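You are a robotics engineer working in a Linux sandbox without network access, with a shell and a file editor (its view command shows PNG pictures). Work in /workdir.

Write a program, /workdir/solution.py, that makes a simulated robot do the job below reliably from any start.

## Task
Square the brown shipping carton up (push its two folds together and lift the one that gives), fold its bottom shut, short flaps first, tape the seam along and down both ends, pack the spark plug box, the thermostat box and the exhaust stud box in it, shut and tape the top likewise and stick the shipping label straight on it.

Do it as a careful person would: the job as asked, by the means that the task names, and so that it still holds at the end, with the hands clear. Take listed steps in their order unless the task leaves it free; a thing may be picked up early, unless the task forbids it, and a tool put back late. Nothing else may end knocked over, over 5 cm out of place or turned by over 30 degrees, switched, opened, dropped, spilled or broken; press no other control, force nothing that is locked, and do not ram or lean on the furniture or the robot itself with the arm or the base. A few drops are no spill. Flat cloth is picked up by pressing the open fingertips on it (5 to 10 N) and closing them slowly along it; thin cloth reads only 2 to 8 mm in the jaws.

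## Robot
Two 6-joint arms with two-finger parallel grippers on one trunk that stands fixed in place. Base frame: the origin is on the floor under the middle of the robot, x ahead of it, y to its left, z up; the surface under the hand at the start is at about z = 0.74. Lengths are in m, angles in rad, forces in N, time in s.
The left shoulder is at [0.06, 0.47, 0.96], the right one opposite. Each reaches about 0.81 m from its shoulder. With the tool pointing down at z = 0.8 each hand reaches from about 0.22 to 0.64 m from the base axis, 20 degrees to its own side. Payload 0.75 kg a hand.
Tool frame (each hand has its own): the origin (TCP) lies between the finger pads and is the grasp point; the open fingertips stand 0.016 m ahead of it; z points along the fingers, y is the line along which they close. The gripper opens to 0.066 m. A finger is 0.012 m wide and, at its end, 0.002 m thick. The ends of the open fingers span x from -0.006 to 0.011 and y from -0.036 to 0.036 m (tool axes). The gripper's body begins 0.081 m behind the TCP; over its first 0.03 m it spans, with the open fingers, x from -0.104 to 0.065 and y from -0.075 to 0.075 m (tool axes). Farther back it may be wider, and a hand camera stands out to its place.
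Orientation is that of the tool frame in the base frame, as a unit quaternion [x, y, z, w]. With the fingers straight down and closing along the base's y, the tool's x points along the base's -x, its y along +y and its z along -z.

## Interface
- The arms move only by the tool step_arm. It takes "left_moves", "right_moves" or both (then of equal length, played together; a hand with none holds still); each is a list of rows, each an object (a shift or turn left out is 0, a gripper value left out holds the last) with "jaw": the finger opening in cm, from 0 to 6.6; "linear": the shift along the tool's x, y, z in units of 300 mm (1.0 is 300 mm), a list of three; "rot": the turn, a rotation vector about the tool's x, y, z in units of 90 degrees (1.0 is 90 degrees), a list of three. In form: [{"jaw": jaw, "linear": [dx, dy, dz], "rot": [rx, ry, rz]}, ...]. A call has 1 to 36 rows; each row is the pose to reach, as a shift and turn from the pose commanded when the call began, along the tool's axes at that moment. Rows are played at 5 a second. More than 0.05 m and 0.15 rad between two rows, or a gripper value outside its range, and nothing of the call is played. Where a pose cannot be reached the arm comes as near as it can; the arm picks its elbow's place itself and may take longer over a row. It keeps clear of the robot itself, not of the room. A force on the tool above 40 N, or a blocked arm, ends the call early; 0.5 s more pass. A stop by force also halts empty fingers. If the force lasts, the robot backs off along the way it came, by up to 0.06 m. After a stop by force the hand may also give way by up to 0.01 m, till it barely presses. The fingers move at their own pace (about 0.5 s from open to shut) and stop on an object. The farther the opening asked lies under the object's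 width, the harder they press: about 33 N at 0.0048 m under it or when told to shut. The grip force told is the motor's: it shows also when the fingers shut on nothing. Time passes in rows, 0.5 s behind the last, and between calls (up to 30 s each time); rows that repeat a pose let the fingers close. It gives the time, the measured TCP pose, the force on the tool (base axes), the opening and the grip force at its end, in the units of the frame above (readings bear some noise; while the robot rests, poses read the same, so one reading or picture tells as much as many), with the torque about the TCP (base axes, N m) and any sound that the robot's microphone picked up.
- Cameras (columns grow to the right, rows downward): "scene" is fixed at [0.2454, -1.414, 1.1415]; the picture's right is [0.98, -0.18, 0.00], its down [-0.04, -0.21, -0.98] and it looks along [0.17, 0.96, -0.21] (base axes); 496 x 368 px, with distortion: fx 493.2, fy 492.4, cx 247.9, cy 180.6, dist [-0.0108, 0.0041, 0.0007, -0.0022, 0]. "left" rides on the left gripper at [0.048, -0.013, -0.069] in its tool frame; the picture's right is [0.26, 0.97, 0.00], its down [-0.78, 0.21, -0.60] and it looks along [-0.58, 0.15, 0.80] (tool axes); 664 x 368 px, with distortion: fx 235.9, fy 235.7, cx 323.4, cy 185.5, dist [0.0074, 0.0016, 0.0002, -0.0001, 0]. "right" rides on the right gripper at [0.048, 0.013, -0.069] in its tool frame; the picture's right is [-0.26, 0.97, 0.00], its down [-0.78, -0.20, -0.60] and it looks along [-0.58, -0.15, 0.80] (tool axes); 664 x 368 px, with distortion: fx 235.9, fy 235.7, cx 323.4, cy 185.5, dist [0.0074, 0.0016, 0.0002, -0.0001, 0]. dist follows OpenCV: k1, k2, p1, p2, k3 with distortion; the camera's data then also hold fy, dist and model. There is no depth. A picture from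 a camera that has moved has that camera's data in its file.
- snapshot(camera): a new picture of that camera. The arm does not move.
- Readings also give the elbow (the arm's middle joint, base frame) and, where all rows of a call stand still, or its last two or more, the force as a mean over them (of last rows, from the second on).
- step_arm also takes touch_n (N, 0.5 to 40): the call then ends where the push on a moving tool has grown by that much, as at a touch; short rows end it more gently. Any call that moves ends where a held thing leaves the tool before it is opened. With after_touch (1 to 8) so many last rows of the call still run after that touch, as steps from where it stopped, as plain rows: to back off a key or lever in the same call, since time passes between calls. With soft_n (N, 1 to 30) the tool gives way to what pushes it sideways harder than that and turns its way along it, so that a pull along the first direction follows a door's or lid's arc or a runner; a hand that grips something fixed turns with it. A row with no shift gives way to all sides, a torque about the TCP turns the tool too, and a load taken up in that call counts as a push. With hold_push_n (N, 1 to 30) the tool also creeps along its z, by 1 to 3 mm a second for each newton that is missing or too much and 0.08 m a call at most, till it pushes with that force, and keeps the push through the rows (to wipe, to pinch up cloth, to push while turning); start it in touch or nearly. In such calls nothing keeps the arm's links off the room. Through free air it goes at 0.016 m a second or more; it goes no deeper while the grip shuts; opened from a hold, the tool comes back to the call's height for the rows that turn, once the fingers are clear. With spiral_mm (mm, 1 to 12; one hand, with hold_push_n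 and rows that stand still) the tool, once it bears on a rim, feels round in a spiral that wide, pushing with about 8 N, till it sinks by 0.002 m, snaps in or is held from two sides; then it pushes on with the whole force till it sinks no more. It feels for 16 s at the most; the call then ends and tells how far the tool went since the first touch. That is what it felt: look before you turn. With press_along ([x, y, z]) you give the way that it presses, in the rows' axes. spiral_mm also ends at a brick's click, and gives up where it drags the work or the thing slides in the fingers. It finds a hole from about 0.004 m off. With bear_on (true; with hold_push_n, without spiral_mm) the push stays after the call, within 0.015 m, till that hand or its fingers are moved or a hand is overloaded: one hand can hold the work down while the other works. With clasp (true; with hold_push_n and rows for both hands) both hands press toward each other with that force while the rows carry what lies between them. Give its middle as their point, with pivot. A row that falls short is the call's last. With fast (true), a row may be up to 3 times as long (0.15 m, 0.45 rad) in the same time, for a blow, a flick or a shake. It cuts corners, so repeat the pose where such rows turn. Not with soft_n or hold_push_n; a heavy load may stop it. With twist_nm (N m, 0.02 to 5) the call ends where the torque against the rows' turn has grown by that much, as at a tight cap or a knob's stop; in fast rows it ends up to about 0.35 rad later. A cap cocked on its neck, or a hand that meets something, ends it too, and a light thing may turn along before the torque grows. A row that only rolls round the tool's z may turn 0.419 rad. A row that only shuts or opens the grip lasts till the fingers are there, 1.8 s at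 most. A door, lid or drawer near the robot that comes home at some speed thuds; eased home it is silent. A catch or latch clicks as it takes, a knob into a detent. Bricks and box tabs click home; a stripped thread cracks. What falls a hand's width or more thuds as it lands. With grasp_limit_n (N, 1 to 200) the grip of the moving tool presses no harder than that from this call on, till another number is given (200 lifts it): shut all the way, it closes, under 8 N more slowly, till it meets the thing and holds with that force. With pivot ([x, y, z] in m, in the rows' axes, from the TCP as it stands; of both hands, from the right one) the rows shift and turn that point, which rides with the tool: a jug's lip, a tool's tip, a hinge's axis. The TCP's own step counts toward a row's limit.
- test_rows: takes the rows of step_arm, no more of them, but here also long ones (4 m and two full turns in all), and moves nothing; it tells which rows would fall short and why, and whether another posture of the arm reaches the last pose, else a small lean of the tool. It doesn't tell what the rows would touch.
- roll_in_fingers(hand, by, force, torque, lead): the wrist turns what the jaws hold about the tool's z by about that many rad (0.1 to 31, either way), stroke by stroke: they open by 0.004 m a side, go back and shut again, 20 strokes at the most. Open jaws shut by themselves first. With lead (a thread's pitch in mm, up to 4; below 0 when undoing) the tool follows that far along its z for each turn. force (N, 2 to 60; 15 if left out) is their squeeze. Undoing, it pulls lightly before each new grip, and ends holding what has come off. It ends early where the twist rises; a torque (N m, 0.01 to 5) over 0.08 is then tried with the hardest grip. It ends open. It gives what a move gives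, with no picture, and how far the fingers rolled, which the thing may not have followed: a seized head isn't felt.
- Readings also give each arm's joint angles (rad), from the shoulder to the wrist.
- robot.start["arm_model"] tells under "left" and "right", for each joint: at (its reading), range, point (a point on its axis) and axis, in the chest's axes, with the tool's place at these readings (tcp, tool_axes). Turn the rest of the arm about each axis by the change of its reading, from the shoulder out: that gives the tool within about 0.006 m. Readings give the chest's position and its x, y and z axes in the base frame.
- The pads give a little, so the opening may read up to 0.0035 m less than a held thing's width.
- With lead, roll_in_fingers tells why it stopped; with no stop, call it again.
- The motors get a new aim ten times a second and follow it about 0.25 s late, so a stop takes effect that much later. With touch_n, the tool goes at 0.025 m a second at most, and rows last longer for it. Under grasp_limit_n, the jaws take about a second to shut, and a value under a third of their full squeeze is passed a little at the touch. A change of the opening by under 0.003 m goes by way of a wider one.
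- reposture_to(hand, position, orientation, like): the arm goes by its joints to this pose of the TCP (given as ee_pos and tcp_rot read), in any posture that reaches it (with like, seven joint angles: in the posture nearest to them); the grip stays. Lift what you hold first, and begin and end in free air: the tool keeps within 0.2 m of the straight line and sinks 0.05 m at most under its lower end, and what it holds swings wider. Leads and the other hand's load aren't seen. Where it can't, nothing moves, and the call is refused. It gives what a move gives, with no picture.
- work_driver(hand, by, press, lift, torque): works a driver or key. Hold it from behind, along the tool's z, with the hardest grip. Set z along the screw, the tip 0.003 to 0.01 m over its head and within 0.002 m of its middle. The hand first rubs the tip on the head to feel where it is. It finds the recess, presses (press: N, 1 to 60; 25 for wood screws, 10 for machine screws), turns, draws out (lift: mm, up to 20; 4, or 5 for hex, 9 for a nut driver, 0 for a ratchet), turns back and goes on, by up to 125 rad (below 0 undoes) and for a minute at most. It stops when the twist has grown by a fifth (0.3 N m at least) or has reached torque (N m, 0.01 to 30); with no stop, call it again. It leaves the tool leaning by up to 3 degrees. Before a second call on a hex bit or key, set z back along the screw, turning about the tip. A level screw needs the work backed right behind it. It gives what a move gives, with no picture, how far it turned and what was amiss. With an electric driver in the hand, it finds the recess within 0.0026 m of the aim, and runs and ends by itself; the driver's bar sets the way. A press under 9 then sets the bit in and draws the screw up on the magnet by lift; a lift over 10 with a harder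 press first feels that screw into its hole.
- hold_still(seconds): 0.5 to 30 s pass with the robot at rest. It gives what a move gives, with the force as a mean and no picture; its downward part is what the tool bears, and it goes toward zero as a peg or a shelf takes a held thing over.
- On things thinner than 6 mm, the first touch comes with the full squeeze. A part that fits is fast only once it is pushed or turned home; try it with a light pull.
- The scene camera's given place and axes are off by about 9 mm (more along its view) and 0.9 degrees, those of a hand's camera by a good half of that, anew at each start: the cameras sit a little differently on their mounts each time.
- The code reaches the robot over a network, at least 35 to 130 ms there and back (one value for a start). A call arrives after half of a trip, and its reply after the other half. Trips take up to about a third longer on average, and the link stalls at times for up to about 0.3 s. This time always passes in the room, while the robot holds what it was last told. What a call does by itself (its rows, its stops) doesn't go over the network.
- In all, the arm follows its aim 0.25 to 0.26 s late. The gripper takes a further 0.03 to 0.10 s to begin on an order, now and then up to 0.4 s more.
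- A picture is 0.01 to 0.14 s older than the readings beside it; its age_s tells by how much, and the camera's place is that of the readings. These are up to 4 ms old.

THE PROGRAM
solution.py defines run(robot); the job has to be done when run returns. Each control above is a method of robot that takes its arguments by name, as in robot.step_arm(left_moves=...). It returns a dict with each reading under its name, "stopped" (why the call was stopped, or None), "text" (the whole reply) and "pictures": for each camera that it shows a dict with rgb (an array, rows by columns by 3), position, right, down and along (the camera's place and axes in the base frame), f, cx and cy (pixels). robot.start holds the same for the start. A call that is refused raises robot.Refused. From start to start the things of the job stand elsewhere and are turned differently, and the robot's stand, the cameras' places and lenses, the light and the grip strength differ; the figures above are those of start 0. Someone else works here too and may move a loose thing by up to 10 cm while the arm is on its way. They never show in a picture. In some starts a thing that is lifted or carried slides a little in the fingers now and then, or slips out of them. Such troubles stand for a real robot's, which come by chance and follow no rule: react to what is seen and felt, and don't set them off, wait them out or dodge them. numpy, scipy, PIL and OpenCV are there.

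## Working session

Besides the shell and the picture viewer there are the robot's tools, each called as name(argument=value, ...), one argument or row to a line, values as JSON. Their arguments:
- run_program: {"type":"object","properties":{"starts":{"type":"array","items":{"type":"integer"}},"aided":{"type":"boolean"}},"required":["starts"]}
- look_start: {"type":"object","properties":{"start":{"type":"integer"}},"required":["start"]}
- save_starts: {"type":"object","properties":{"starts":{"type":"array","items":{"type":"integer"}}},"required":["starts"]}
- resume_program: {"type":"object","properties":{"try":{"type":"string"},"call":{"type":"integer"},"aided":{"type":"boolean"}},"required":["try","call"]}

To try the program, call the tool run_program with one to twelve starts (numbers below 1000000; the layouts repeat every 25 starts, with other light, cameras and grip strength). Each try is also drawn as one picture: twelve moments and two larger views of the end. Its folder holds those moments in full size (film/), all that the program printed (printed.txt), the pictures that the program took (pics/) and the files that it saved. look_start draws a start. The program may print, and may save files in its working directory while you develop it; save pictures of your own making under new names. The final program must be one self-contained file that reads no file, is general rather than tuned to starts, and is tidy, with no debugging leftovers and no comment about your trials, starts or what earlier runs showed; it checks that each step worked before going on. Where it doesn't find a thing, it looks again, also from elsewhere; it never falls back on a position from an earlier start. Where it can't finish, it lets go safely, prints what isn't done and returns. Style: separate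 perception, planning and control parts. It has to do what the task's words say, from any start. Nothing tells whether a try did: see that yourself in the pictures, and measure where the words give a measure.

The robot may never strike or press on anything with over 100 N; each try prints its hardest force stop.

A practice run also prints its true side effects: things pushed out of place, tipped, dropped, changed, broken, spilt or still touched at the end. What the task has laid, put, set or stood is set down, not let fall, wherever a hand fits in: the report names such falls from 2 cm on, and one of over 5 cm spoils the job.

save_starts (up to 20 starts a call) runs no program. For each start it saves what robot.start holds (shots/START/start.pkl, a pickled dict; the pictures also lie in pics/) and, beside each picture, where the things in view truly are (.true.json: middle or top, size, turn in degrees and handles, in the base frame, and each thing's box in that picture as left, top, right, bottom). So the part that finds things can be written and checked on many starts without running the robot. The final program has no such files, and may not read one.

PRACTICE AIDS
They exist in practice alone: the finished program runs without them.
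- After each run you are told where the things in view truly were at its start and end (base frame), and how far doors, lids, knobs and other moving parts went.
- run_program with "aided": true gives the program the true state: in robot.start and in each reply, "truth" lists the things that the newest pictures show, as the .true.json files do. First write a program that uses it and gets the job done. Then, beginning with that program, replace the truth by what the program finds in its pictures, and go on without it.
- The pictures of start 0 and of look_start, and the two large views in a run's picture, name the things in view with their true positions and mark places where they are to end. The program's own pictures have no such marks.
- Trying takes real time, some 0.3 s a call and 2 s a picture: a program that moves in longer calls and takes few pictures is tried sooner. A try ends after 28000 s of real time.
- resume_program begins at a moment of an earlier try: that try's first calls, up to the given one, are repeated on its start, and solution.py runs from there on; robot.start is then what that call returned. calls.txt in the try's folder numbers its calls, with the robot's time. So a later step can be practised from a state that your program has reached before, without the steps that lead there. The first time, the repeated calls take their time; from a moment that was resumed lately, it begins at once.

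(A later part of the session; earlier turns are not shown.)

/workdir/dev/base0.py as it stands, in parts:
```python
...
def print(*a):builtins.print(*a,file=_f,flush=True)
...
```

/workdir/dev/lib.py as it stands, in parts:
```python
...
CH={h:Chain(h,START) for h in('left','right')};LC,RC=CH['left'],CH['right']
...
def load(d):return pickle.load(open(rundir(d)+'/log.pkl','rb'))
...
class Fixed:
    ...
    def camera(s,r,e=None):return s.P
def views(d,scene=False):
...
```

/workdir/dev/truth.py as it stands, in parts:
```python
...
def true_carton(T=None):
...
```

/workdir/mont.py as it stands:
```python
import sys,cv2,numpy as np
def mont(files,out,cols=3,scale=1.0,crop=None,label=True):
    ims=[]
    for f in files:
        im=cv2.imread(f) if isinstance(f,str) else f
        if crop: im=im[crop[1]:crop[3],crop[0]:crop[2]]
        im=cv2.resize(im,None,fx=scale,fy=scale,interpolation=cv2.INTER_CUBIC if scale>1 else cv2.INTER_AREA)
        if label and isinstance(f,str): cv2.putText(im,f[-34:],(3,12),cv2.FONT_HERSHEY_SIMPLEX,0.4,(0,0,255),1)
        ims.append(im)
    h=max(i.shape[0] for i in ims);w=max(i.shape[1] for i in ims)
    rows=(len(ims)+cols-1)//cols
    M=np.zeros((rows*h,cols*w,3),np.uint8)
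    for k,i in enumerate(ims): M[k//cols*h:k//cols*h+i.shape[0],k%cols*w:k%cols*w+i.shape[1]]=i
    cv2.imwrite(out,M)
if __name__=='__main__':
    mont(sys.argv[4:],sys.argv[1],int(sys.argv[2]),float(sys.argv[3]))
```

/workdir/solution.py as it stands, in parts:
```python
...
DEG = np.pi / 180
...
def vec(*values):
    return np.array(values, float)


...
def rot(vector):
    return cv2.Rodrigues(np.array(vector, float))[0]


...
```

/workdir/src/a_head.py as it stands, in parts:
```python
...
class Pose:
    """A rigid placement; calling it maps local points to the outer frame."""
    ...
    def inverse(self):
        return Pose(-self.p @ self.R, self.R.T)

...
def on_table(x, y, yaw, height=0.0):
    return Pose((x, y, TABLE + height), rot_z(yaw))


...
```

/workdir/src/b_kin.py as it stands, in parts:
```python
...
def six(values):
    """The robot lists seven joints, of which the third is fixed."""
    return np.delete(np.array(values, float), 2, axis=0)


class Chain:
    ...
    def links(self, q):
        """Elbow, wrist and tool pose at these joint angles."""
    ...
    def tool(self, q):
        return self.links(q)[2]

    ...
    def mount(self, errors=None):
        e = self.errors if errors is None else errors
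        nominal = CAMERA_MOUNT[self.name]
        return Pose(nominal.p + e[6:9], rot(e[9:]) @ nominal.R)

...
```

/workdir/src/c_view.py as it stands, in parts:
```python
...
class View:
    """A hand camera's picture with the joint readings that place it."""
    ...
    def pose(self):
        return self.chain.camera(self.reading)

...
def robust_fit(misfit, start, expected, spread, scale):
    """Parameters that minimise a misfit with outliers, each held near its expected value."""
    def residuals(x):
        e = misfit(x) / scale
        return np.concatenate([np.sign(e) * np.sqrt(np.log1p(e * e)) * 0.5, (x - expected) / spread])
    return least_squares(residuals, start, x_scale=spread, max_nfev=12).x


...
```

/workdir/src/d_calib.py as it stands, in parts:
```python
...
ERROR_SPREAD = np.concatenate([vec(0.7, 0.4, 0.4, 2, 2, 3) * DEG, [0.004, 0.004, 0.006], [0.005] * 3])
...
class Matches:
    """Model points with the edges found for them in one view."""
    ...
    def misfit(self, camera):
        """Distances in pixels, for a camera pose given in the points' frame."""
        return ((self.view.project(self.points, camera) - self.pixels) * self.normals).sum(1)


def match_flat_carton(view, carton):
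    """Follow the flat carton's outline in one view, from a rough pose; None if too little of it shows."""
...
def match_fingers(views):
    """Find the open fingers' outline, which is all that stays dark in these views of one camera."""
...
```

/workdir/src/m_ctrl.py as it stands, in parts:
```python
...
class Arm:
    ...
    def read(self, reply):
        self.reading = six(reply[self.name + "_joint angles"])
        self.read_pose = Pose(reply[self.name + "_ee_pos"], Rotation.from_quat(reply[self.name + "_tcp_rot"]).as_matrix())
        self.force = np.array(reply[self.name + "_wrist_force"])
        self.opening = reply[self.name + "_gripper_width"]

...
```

View /workdir/v/a.png

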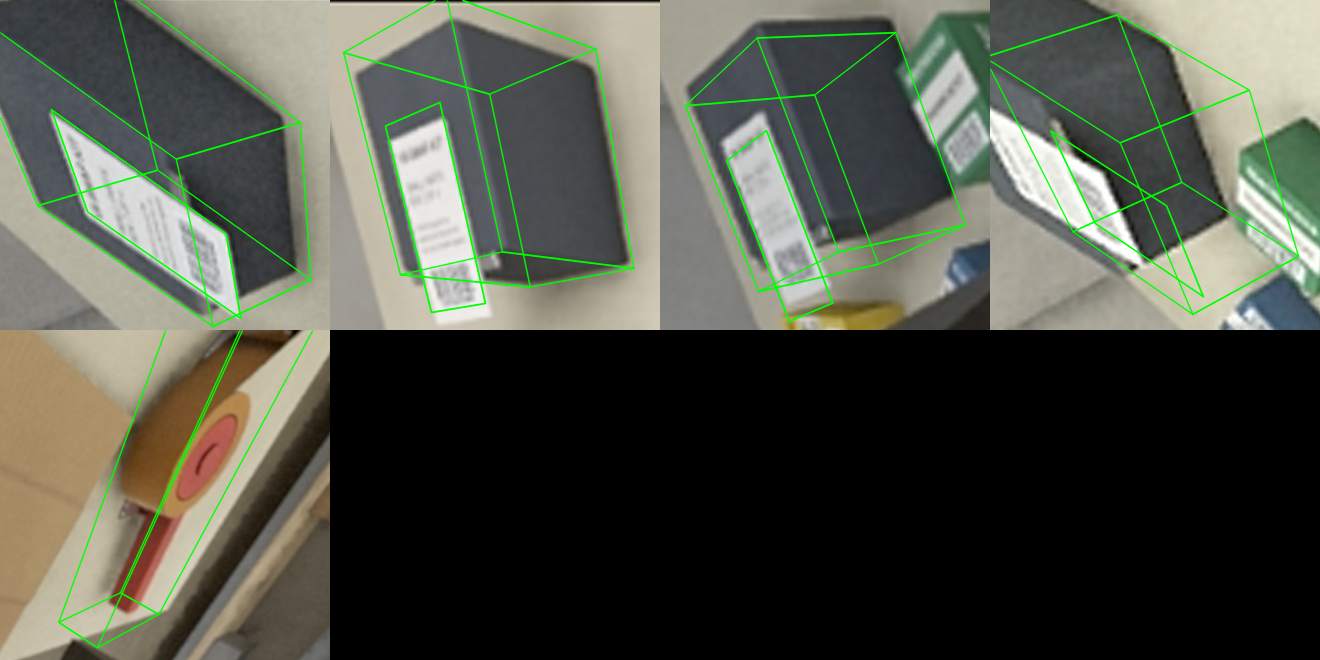

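```bash
cd /workdir && grep -h calibration runs/043_start{0,1,2,3,4,5,6,7,8,9,10,11}/out.txt | sed 's/.*\])\] //' ; cat > dev/c4.py <<'E'
exec(open('/workdir/dev/lib.py').read())
import re
D={}
for s in range(12):
    d='043_start%d'%s;V=views(d)
    best=max(V,key=lambda v:sum(1 for x in v.T.values() if x['n']==v.n and 'now' in x))
    K=true_carton(best.T);C=on_table(*K.pose.p[:2],K.pose.yaw);M=[]
    for i,v in enumerate(V):
        m=match_flat_carton(v,C)
        if m:
            cam=C.inverse()@v.pose
            e=robust_fit(lambda e:m.misfit(cam@Pose(e[:3],rot(e[3:]))),np.zeros(6),0,vec(.03,.03,.03,.1,.1,.1),3)
            e=robust_fit(lambda e:m.misfit(cam@Pose(e[:3],rot(e[3:]))),e,0,vec(.03,.03,.03,.1,.1,.1),.5)
            w=View.__new__(View);w.focal,w.centre,w.dist,w.reading,w.name=v.focal,v.centre,v.dist,v.reading,v.chain.name
            M.append((i,dict(w.__dict__),m.points,m.pixels,m.normals,np.median(np.abs(m.misfit(cam@Pose(e[:3],rot(e[3:])))))))
    F={}
    for h in CH:
        vs=[v for v in V[4:16] if v.chain.name==h];m=match_fingers(vs);v=vs[0];F[h]=(dict(focal=v.focal,centre=v.centre,dist=v.dist),m.points,m.pixels,m.normals)
    st=V[0].state
    D[s]=(vec(*C.p[:2],C.yaw),M,F,st['chest position'],st['chest axes']);print(s,[(m[0],len(m[2]),round(float(m[5]),2)) for m in M],st['chest position'],st['chest axes'][0])
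pickle.dump(D,open('/tmp/cal.pkl','wb'))
E
python3 dev/c4.py
```

```text
[-0.3 -0 -0.1 0.9 -1.8 -3.3 -5.9 0.9 4.9 -1.9 -8.3 -4.3] [-0.3 0 -0.1 -0.3 -1 0.7 -4.3 2.3 1.2 0.3 -4.4 3.4]
[-0 0.6 -0.4 -2.3 3.1 -3.1 1.1 0.7 0.3 3.8 11.7 1.6] [-0.1 -0.1 -0 0.8 0.4 -0.3 1.7 1.7 -2.6 -9.6 1.1 3.4]
[0.2 -0.2 0.2 -1.1 0.6 1 1.5 -1 -12.9 -1.4 -0.1 -3 ] [-1.8 -0 -0.3 4.2 0.7 -2.8 -3.6 -3.7 2.5 3.5 -6.6 2.6]
[0.2 -0 0 -0.5 0.2 0.3 2.3 3.6 2.3 -7.4 18.6 -2.6] [0.5 0.1 -0.3 -1.7 0.9 -0.4 -0.6 -3.3 -1.5 1 -3.4 1.5]
[0.8 0.2 -0 -1.5 -3.1 -6.3 -6 3.8 2.9 -8 2.9 -4.9] [-2.6 -0.2 -0 4.9 -0 3.2 -0 -1.5 4.9 0.1 -3 5.2]
[0.1 -0.5 0.4 1.6 0.6 -0.5 3.4 -0.8 3 5.6 -0.7 0.3] [-1.2 -0 0.1 0.7 3.8 -4.5 -0.1 2.2 3.8 -1.8 2.8 -0.1]
[1.2 0.1 0.1 -3.6 -0.6 0.9 0.5 -1.7 0.9 -8.2 6.7 -2.1] [-0.8 -0.1 0.1 2.1 -0.2 2.8 0.5 -1.9 -4.7 3.1 -1.1 4 ]
[-1 0.1 -0.1 0.9 3.6 0.4 -1.3 1.4 -0.8 -9.6 -7.2 0.2] [0.5 -0.2 -0 -0.6 0.7 0.9 -1.8 -0.9 0.3 -0.2 -2.1 0.3]
[0.3 -0 -0.2 -0.1 0 0.3 2.8 4 1.2 -0.8 -8.7 -3 ] [-1.6 0.2 0.1 -2.8 2.1 -1.8 -0.3 -1.3 -4.7 12.8 14.5 1.2]
[-1.4 -0.4 0 3.5 -0.5 -0.9 -2.6 -1.2 0.3 3.9 -0.2 -3.1] [-0.4 0 -0.1 0 -1 0.9 4.6 2.2 -2.6 4 -4.3 4.5]
[0.2 0.1 0 -0.6 -0.5 0.8 -0.5 -6.5 0.5 -1.1 -2.6 -3.5] [-0.1 0.1 -0.1 -0.5 -0 0.3 5 2.8 1.8 -8.2 -7 2.9]
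[-0 -0.3 0.2 0.7 -0.8 2.5 0.7 -4.7 -5.2 -9.8 -2.8 -2.2] [-0.2 0.1 -0.1 -0.5 0.5 0.3 -10.3 -1.3 7.8 11.6 -4.3 1.6]
0 [(1, 99, 0.17), (3, 148, 0.19), (4, 136, 0.19), (5, 142, 0.22), (6, 147, 0.17), (7, 151, 0.02), (8, 153, 0.07), (9, 140, 0.07), (10, 137, 0.21), (11, 155, 0.02), (12, 155, 0.02), (13, 115, 0.1), (14, 104, 0.17), (15, 132, 0.27)] [0.0001, 0.0002, 0.9599] [1.0, 0.0, 0.0]
1 [(3, 131, 0.11), (4, 161, 0.18), (5, 135, 0.23), (6, 162, 0.21), (7, 114, 0.17), (8, 135, 0.05), (9, 137, 0.16), (10, 132, 0.13), (11, 154, 0.13), (12, 120, 0.07), (13, 106, 0.25), (14, 100, 0.19), (15, 157, 0.17)] [0.0001, -0.0001, 0.9599] [1.0, 0.0, 0.0]
2 [(3, 144, 0.19), (4, 139, 0.24), (5, 124, 0.19), (6, 130, 0.21), (7, 149, 0.14), (8, 111, 0.21), (9, 134, 0.06), (10, 149, 0.22), (11, 156, 0.06), (12, 131, 0.12), (14, 105, 0.17), (15, 144, 0.24)] [0.0, -0.0, 0.9601] [1.0, 0.0, 0.0]
3 [(3, 164, 0.14), (4, 166, 0.24), (5, 141, 0.19), (6, 156, 0.17), (7, 178, 0.04), (8, 157, 0.04), (9, 133, 0.03), (10, 139, 0.16), (11, 147, 0.22), (12, 155, 0.05), (13, 113, 0.22), (14, 109, 0.2), (15, 117, 0.24)] [0.0001, -0.0001, 0.9602] [1.0, 0.0, 0.0]
4 [(1, 127, 0.25), (3, 156, 0.22), (4, 149, 0.25), (5, 146, 0.2), (6, 129, 0.23), (7, 132, 0.05), (8, 138, 0.21), (9, 135, 0.22), (10, 163, 0.21), (11, 154, 0.07), (12, 151, 0.11), (13, 124, 0.03), (14, 118, 0.11), (15, 163, 0.24)] [0.0001, 0.0002, 0.9601] [1.0, 0.0, 0.0]
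5 [(3, 145, 0.19), (4, 190, 0.01), (5, 160, 0.3), (6, 171, 0.21), (7, 134, 0.2), (8, 125, 0.21), (9, 136, 0.03), (10, 143, 0.26), (11, 146, 0.03), (12, 161, 0.2), (13, 94, 0.11), (14, 100, 0.03), (15, 132, 0.32)] [-0.0, -0.0001, 0.9598] [1.0, 0.0, 0.0]
6 [(1, 91, 0.27), (3, 153, 0.15), (4, 156, 0.04), (5, 156, 0.02), (6, 147, 0.03), (7, 139, 0.04), (8, 137, 0.02), (9, 140, 0.05), (10, 106, 0.19), (11, 135, 0.17), (12, 94, 0.15), (13, 139, 0.18), (14, 111, 0.11), (15, 96, 0.12)] [-0.0, -0.0001, 0.9598] [1.0, 0.0, 0.0]
7 [(3, 132, 0.24), (4, 141, 0.21), (5, 154, 0.21), (6, 164, 0.22), (7, 161, 0.22), (8, 95, 0.24), (9, 140, 0.07), (10, 96, 0.1), (11, 147, 0.04), (12, 149, 0.07), (13, 105, 0.2), (14, 132, 0.2), (15, 153, 0.2)] [0.0001, -0.0001, 0.96] [1.0, 0.0, 0.0]
8 [(3, 81, 0.32), (5, 156, 0.2), (6, 84, 0.21), (7, 138, 0.23), (8, 109, 0.22), (9, 121, 0.06), (10, 93, 0.23), (11, 105, 0.22), (12, 123, 0.21), (13, 114, 0.12), (15, 98, 0.36)] [0.0001, -0.0001, 0.96] [1.0, 0.0, 0.0]
9 [(3, 136, 0.22), (4, 132, 0.13), (5, 152, 0.21), (6, 126, 0.24), (7, 141, 0.08), (9, 144, 0.06), (10, 145, 0.08), (11, 145, 0.09), (12, 133, 0.12), (13, 118, 0.23), (14, 117, 0.19), (15, 136, 0.22)] [-0.0, -0.0001, 0.96] [1.0, 0.0, 0.0]
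10 [(3, 106, 0.23), (5, 91, 0.09), (6, 86, 0.12), (7, 111, 0.1), (11, 102, 0.04), (12, 96, 0.16), (13, 115, 0.22), (15, 105, 0.14)] [0.0001, 0.0, 0.96] [1.0, 0.0, 0.0]
11 [(3, 119, 0.04), (5, 134, 0.04), (6, 167, 0.04), (7, 157, 0.04), (8, 95, 0.26), (9, 148, 0.23), (10, 124, 0.21), (11, 147, 0.03), (12, 144, 0.08), (13, 118, 0.25), (14, 108, 0.16), (15, 119, 0.06)] [0.0, 0.0002, 0.96] [1.0, 0.0, 0.0]
```

```bash
cd /workdir && cat > dev/c5.py <<'E'
exec(open('/workdir/dev/lib.py').read())
D=pickle.load(open('/tmp/cal.pkl','rb'))
def mk(d):
    w=View.__new__(View);w.__dict__.update(d);return w
for s,(pl,M,F,_,_) in D.items():
    M=[Matches(mk(d),*r[:3]) for i,d,*r in M];F={h:Matches(mk(f[0]),*f[1:]) for h,f in F.items()}
    for h,ch in CH.items():
        Mh=[m for m in M if m.view.name==h];o=''
        for name,sp in(('fixed',vec(.0003,.0003,.001)),('free',vec(.05,.05,.2))):
            def mis(x):
                Ci=on_table(*x[12:15]).inverse()
                return np.concatenate([m.misfit(Ci@ch.camera(m.view.reading,x[:12])) for m in Mh]+[F[h].misfit(ch.mount(x[:12]))])
            x=x0=np.r_[np.zeros(12),pl];S=np.r_[vec(1.5,1,1,3,3,4)*DEG,ERROR_SPREAD[6:]*1.5,sp]
            for sc in(6,1.5,.6):x=robust_fit(mis,x,x0,S,sc)
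            o+=' | %.3f %s %s'%(np.mean(np.minimum(np.abs(mis(x)),1.5)),(x[:6]/DEG).round(1),((x[12:]-pl)*[1e3,1e3,1/DEG]).round(1))
        print(s,h[0],len(Mh),' '.join(o.split()))
E
python3 dev/c5.py
```

```text
0 l 6 | 0.424 [ 0. -0.2 0.4 0.9 -1.7 -2.8] [ 0.3 -0.4 -0. ] | 0.327 [-0. -0. -0.1 0.9 -1.8 -3.5] [ 2.8 -4.5 -0.4]
0 r 8 | 0.562 [ 0.4 -0.2 0.5 -0.4 -1.2 0.9] [1.1 0.2 0.1] | 0.387 [ 0. 0.1 -0.1 -0.3 -1.1 0.7] [ 5.6 -0.2 -0. ]
1 l 6 | 0.468 [-0.1 0.8 -0.7 -2.4 3.1 -3.4] [-0.2 0.2 0. ] | 0.434 [-0. 0.7 -0.5 -2.4 3.2 -3. ] [-2.2 0.7 0.4]
1 r 7 | 0.426 [-0.4 -0.1 -0. 0.8 0.3 -0.1] [-0.4 -0.1 -0. ] | 0.402 [-0. -0.1 0.1 0.8 0.3 0.2] [-2.4 2. -0. ]
2 l 6 | 0.456 [ 0.3 -0.2 0.1 -1.1 0.6 1. ] [-0.1 0.2 -0. ] | 0.454 [ 0. -0.2 0.2 -1.1 0.6 0.9] [2.1 2.3 0.2]
2 r 6 | 0.518 [-2. 0.3 -0.5 4.2 0.7 -3.4] [ 0.1 0.2 -0. ] | 0.499 [-0.1 0.3 -0.5 4.2 0.7 -2.9] [-9. 11.9 1.4]
3 l 6 | 0.413 [ 0.1 -0.2 0.2 -0.5 0.2 0.1] [ 0.1 -0.1 -0. ] | 0.404 [ 0. -0.1 0.1 -0.5 0.3 -0.1] [ 1.6 0.1 -0.2]
3 r 7 | 0.422 [ 0.6 0.2 -0.5 -1.7 0.9 -0.4] [-0.3 -0.3 0. ] | 0.401 [ 0. 0.1 -0.2 -1.7 0.8 -0.7] [ 1.2 -5. -0.3]
4 l 6 | 0.517 [ 1. -0.5 1.1 -1.6 -3.3 -4.9] [ 0.3 -0.2 -0.1] | 0.338 [ 0.2 0.3 -0.3 -1.5 -3.1 -6.8] [13.6 1.6 -0.3]
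4 r 8 | 0.505 [-1.9 -0.3 0.1 4.7 0.1 2.9] [ 0.4 0.2 -0. ] | 0.482 [-0.2 -0.2 -0.1 4.8 0.1 2.8] [-5.4 14.1 1.8]
5 l 6 | 0.619 [-0.7 -0.6 0.5 1.6 0.5 -0.7] [-0.1 0. 0. ] | 0.595 [-0.1 -0.8 0.8 1.6 0.4 0. ] [-7.4 -3.4 0.2]
5 r 7 | 0.833 [-1.2 0.7 -1.2 0.6 3.9 -4.6] [-0.9 -0.4 -0.1] | 0.534 [-0.1 0.1 -0. 0.7 3.8 -4. ] [-13.9 2.4 0.1]
6 l 6 | 0.355 [ 1.2 -0.1 0.4 -3.7 -0.7 1.2] [ 0.1 -0.1 -0. ] | 0.333 [ 0.2 0.2 -0. -3.6 -0.6 0.7] [13.5 4.6 0.4]
6 r 8 | 0.514 [-0.6 -0. 0. 2. -0.1 2.2] [-0.2 0. -0. ] | 0.510 [-0. -0.1 0.1 2. -0.2 2.3] [-2.1 3.1 0.4]
7 l 6 | 0.563 [-1.2 0.3 -0.4 1. 3.6 -0.4] [-0.4 0.6 0. ] | 0.499 [-0.2 0.1 -0.1 0.9 3.6 0.4] [-13. -2.4 -0.4]
7 r 7 | 0.425 [-0. 0. -0.1 -0.6 0.7 0.9] [-0.5 -0.3 -0. ] | 0.411 [-0. -0.1 0.1 -0.6 0.6 1.1] [-1.4 -0.9 -0.2]
8 l 5 | 0.386 [ 0.1 -0.2 -0. -0.1 0. -0. ] [ 0.1 -0.2 -0. ] | 0.382 [ 0. -0.1 -0.1 -0.1 0. -0. ] [ 1.8 -0.3 0.1]
8 r 6 | 0.824 [-0.1 1.5 -1.5 -3.7 3.9 -0.2] [-0.4 -0.4 -0. ] | 0.529 [ 0. 0.5 0. -3.5 3.7 0.2] [-7.5 -7. -0.6]
9 l 5 | 0.524 [-1. -0.6 0.5 3.4 -0.5 -0.1] [ 0.3 -0.6 -0. ] | 0.383 [-0.2 -0.5 0.1 3.5 -0.6 -0.8] [ -7.3 -10. -0.9]
9 r 7 | 0.559 [ 0.2 0.1 0.2 -0. -1.1 1.6] [0.7 0.4 0. ] | 0.478 [ 0. 0.1 -0.1 0. -1.1 1.4] [ 3.9 1.1 -0.1]
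10 l 3 | 0.332 [ 0. -0.1 0.2 -0.2 -0.2 0.4] [ 0. -0.1 -0. ] | 0.291 [ 0.1 0.3 -0.2 -0.9 -0.7 1.5] [ 6.2 -2.4 0.6]
10 r 5 | 0.397 [ 0.4 0.2 -0.2 -0.5 0. 0.4] [0.1 0.1 0. ] | 0.383 [ 0. 0.3 -0.3 -0.5 0. 0.6] [ 2.2 -0.9 -0.6]
11 l 5 | 0.370 [-0. -0.3 0.3 0.7 -0.8 2.4] [ 0.1 -0.3 0. ] | 0.343 [-0. -0.4 0.3 0.7 -0.8 2.3] [ 0.5 -1.9 0.1]
11 r 7 | 0.392 [-0. 0.1 -0.2 -0.5 0.5 0.2] [-0.2 -0.2 0. ] | 0.382 [-0. 0.1 -0.1 -0.5 0.5 0.1] [-0.6 -0.6 0.2]
```

```bash
cd /workdir && cat > dev/c5.py <<'E'
exec(open('/workdir/dev/lib.py').read())
D=pickle.load(open('/tmp/cal.pkl','rb'))
def mk(d):
    w=View.__new__(View);w.__dict__.update(d);return w
def m2(ch,q,x):return Pose(ch.tool(q+x[:6]*[1,1,1,0,0,0]).p+x[12:15],ch.tool(q+x[:6]).R)
def m3(ch,q,x):return ch.tool(q+x[:6])+x[12:15]
O=[]
for s,(pl,M,F,_,_) in D.items():
    M=[Matches(mk(d),*r[:3]) for i,d,*r in M];F={h:Matches(mk(f[0]),*f[1:]) for h,f in F.items()};Ci=on_table(*pl).inverse()
    S0=pickle.load(open('/workdir/shots/%d/start.pkl'%s,'rb'))
    for h,ch in CH.items():
        Mh=[m for m in M if m.view.name==h];o=''
        for f in(m2,m3):
            def mis(x):
                return np.concatenate([m.misfit(Ci@f(ch,m.view.reading,x)@ch.mount(x[:12])) for m in Mh]+[F[h].misfit(ch.mount(x[:12]))])
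            x=x0=np.zeros(15);S=np.r_[vec(1.5,1,1,3,3,4)*DEG,ERROR_SPREAD[6:]*1.5,[.02]*3]
            for sc in(6,1.5,.6):x=robust_fit(mis,x,x0,S,sc)
            o+=' | %.3f %s %s'%(np.mean(np.minimum(np.abs(mis(x)),1.5)),(x[:6]/DEG).round(1) if f is m3 else '',(x[12:]*1e3).round(1))
        q=six(S0[h+'_joint angles']);O.append((s,h,x,q))
        print(s,h[0],' '.join(o.split()),'at start',((m3(ch,q,x).p-ch.tool(q).p)*1e3).round(1))
pickle.dump(O,open('/tmp/cal2.pkl','wb'))
E
python3 dev/c5.py
```

```text
0 l | 0.421 [-13.1 -5.5 15.2] | 0.324 [-0.4 0.2 -0.1 0.9 -1.8 -3.5] [-7.4 2.2 2.1] at start [-3.4 -3.6  1.3]
0 r | 0.440 [-6. 0.4 -2.4] | 0.386 [ 0. -0.1 -0.1 -0.3 -1. 0.7] [-5.7 0.1 -1.2] at start [-2.1  1.7 -0.2]
1 l | 0.580 [16. 18.3 5.9] | 0.426 [ 0.4 0.9 -0.5 -2.3 3.1 -3. ] [7.3 2. 2.8] at start [ 5.1 11.  -0.5]
1 r | 0.481 [ 2.9 -0.8 -0.3] | 0.402 [-0. -0.2 0.1 0.8 0.3 0.2] [ 2.5 -2.2 -0.4] at start [-0.6 -1.5  0.7]
2 l | 0.494 [ 4.3 4.1 -10.4] | 0.413 [ 0.1 -0.8 0.3 -1.1 0.8 0.8] [-1.1 -1.9 -7.1] at start [-2.9  3.6 -3.3]
2 r | 0.733 [6.9 0.1 0.3] | 0.487 [-1.6 0.5 -0.4 4.2 0.6 -2.9] [ 1. -3.1 2. ] at start [-0.5 -1.5  1.1]
3 l | 0.381 [ 0.4 2. -3.4] | 0.401 [-0.2 -0.3 0.2 -0.5 0.3 -0.1] [-3.8 -1.6 -2. ] at start [-7.3 -0.7 -1.2]
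3 r | 0.611 [-2.3 1.2 0.3] | 0.394 [ 0.4 -0.1 -0.3 -1.7 0.9 -0.7] [-0.2 2.6 -1.6] at start [ 1.1 -1.3  0.4]
4 l | 0.380 [-3.5 -8.9 6.3] | 0.338 [-0.1 0.3 -0.3 -1.5 -3.1 -6.8] [-17.1 -3.8 -0.4] at start [-4.8 -9.6 -1. ]
4 r | 0.854 [ 0.7 0.7 15.7] | 0.482 [-2. -0.2 -0.1 4.8 0.1 2.8] [-1.9 -0.7 -0.1] at start [-3.1  0.7  2.5]
5 l | 0.567 [ 3.6 -0.2 -6.6] | 0.588 [ 0.2 -1. 0.9 1.6 0.4 0.2] [10.5 5. -2.8] at start [ 1.5  7.  -0.1]
5 r | 0.771 [12.1 -0.9 19.3] | 0.529 [-0.2 0.3 0.1 0.7 3.6 -3.9] [13.7 -1.8 2.3] at start [ 3.2 -9.5  0.4]
6 l | 0.388 [21.2 3.8 -5.6] | 0.319 [ 0.5 -0.5 0.1 -3.6 -0.3 0.5] [-8.9 -3.1 -9.1] at start [-2.   1.6 -5. ]
6 r | 0.614 [ 1.2 -0.9 4.1] | 0.510 [-0.4 -0.1 0.1 2. -0.2 2.3] [ 1. -0.8 -0.2] at start [-0.7  3.1  0.2]
7 l | 0.613 [ 15.2 9.9 -10. ] | 0.487 [-0.4 -0.1 -0.1 0.9 3.8 0.7] [10.5 -0.2 -3.9] at start [ 2.6 10.1 -2.1]
7 r | 0.394 [ 2.4 -0.9 1.5] | 0.408 [ 0.1 -0. 0.1 -0.6 0.6 1. ] [2.2 0.1 1.1] at start [ 1.9 -2.5  0.5]
8 l | 0.376 [0.5 1.1 1.8] | 0.376 [ 0.1 -0. -0.1 -0.1 -0. -0. ] [-0.5 0.8 1.4] at start [-0.3  0.   2. ]
8 r | 0.729 [ 9.1 -5.4 9. ] | 0.531 [ 0.6 0.5 0. -3.5 3.7 0.2] [11.2 4. 0.1] at start [ 11.1 -10.7  -3.1]
9 l | 0.595 [-24.8 -8.2 3.7] | 0.381 [-1. -0.5 0.1 3.5 -0.5 -0.8] [-3.1 4.2 -0.7] at start [1.4 1.  2.4]
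9 r | 0.514 [-3. -0.2 1.5] | 0.463 [ 0.2 0.3 0.1 0. -1.3 1.4] [-2.8 -2.1 2.6] at start [-1.2  2.4 -0. ]
10 l | 0.290 [5.3 2.9 1.4] | 0.293 [ 0.6 0.2 -0.2 -0.8 -0.7 1.3] [ 0.5 4.3 -0.3] at start [ 1.   0.7 -1.2]
10 r | 0.380 [0.1 0. 2.1] | 0.375 [ 0.6 0.1 -0.5 -0.5 0.3 0.7] [ 0.2 -1.6 -2.1] at start [-0.   1.  -0.2]
11 l | 0.382 [ 1.5 -0.1 -5.4] | 0.341 [ 0.2 -0.6 0.3 0.7 -0.7 2.4] [ 1.6 3. -1.8] at start [-1.3  0.7  0.7]
11 r | 0.448 [-0.2 1.1 1.3] | 0.383 [-0.2 0.1 -0.1 -0.5 0.5 0.1] [-0.6 2. -0.3] at start [ 1.4 -1.3  0. ]
```

```bash
cd /workdir && cat > dev/c5.py <<'E'
exec(open('/workdir/dev/lib.py').read())
from multiprocessing import Pool
D=pickle.load(open('/tmp/cal.pkl','rb'))
def mk(d):
    w=View.__new__(View);w.__dict__.update(d);return w
def model(kind,ch,q,x):
    y=x[15:]
    if kind=='gain':q=q+(q-vec(.7,.5,1.3,0,1.2,0))*y
    if kind=='flex':
        e,w,t=ch.links(q);r=lambda p:np.hypot(*(p-ch.shoulder)[:2]);g=[(ch.tool(q+d*1e-3).p[2]-t.p[2])/2e-4 for d in np.eye(6)[3:5]]
        q=q+vec(0,y[0]*r(w)/.4,y[1]*(r(w)-r(e))/.3,y[2]*g[0],y[3]*g[1],0)
    e,w,t=ch.links(q+x[:6])
    if kind=='tilt':t=Pose(ch.shoulder)@Pose(R=rot((y[0],y[1],0)))@(t-ch.shoulder)
    if kind=='len':t=t+(y[0]*(e-ch.shoulder)+y[1]*(w-e))
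    if kind=='tool':t=t@Pose(y[:3]*.3,rot(y[3:]))
    return t+x[12:15]
def job(kind):
  O=[]
  for s,(pl,M,F,_,_) in D.items():
    M=[Matches(mk(d),*r[:3]) for i,d,*r in M];F={h:Matches(mk(f[0]),*f[1:]) for h,f in F.items()};Ci=on_table(*pl).inverse()
    for h,ch in CH.items():
        Mh=[m for m in M if m.view.name==h]
        if kind=='each':
            r=[]
            for m in Mh:
                cam=Ci@ch.camera(m.view.reading);e=np.zeros(6)
                for sc in(20,6,1.5,.6):e=robust_fit(lambda e:m.misfit(cam@Pose(e[:3],rot(e[3:]))),e,0,vec(.03,.03,.03,.1,.1,.1),sc)
                r+=list(m.misfit(cam@Pose(e[:3],rot(e[3:]))))
            O.append(np.r_[np.mean(np.minimum(np.abs(r),1.5)),np.zeros(21)]);continue
        def mis(x):return np.concatenate([m.misfit(Ci@model(kind,ch,m.view.reading,x)@ch.mount(x[:12])) for m in Mh]+[F[h].misfit(ch.mount(x[:12]))])
        x=x0=np.zeros(21);S=np.r_[vec(1.5,1,1,3,3,4)*DEG,ERROR_SPREAD[6:]*1.5,[.02]*3,[.02]*6]
        for sc in(6,1.5,.6):x=robust_fit(mis,x,x0,S,sc)
        O.append(np.r_[np.mean(np.minimum(np.abs(mis(x)[:-len(F[h].points)]),1.5)),x])
  return np.array(O)
K=['none','each','tilt','len','tool','gain','flex']
for k,O in zip(K,Pool(2).map(job,K)):print(k,O[:,0].mean().round(3),(O[:,0]*100).round().astype(int),'mean',O[:,16:].mean(0),'sd',O[:,16:].std(0))
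E
OMP_NUM_THREADS=1 python3 dev/c5.py
```

```text
none 0.431 [33 40 44 41 43 51 41 41 35 49 61 55 32 53 48 43 39 56 40 48 32 39 34 37] mean [0. 0. 0. 0. 0. 0.] sd [0. 0. 0. 0. 0. 0.]
each 0.249 [21 25 23 28 26 28 21 26 24 27 27 29 15 28 27 23 23 33 24 26 23 26 20 23] mean [0. 0. 0. 0. 0. 0.] sd [0. 0. 0. 0. 0. 0.]
tilt 0.412 [33 39 43 41 41 45 41 41 34 48 58 50 28 43 51 41 38 51 39 48 31 38 32 34] mean [ 0.0002 -0.006   0.      0.      0.      0.    ] sd [0.0041 0.0083 0.     0.     0.     0.    ]
len 0.409 [31 39 44 41 40 50 41 41 34 48 52 52 31 47 48 42 36 53 35 48 31 38 25 35] mean [ 0.0001 -0.0014  0.      0.      0.      0.    ] sd [0.0067 0.0078 0.     0.     0.     0.    ]
tool 0.403 [32 39 42 41 41 48 41 40 34 46 51 52 30 46 46 42 35 53 39 47 30 35 24 36] mean [ 0.      0.0016 -0.0009  0.0007 -0.0022  0.0007] sd [0.003  0.0031 0.0105 0.0071 0.0048 0.0028]
gain 0.383 [26 36 40 40 36 43 37 39 33 46 51 52 29 43 46 38 33 49 35 43 30 36 24 32] mean [ 0.0006  0.0008  0.0003  0.0012  0.0012 -0.0002] sd [0.0067 0.007  0.006  0.0037 0.0061 0.0012]
flex 0.399 [30 37 44 40 39 46 37 39 33 46 52 54 30 45 46 42 34 50 35 45 32 38 29 35] mean [-0.0001  0.001   0.0003  0.0001  0.      0.    ] sd [0.0071 0.0092 0.0043 0.0077 0.     0.    ]
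```

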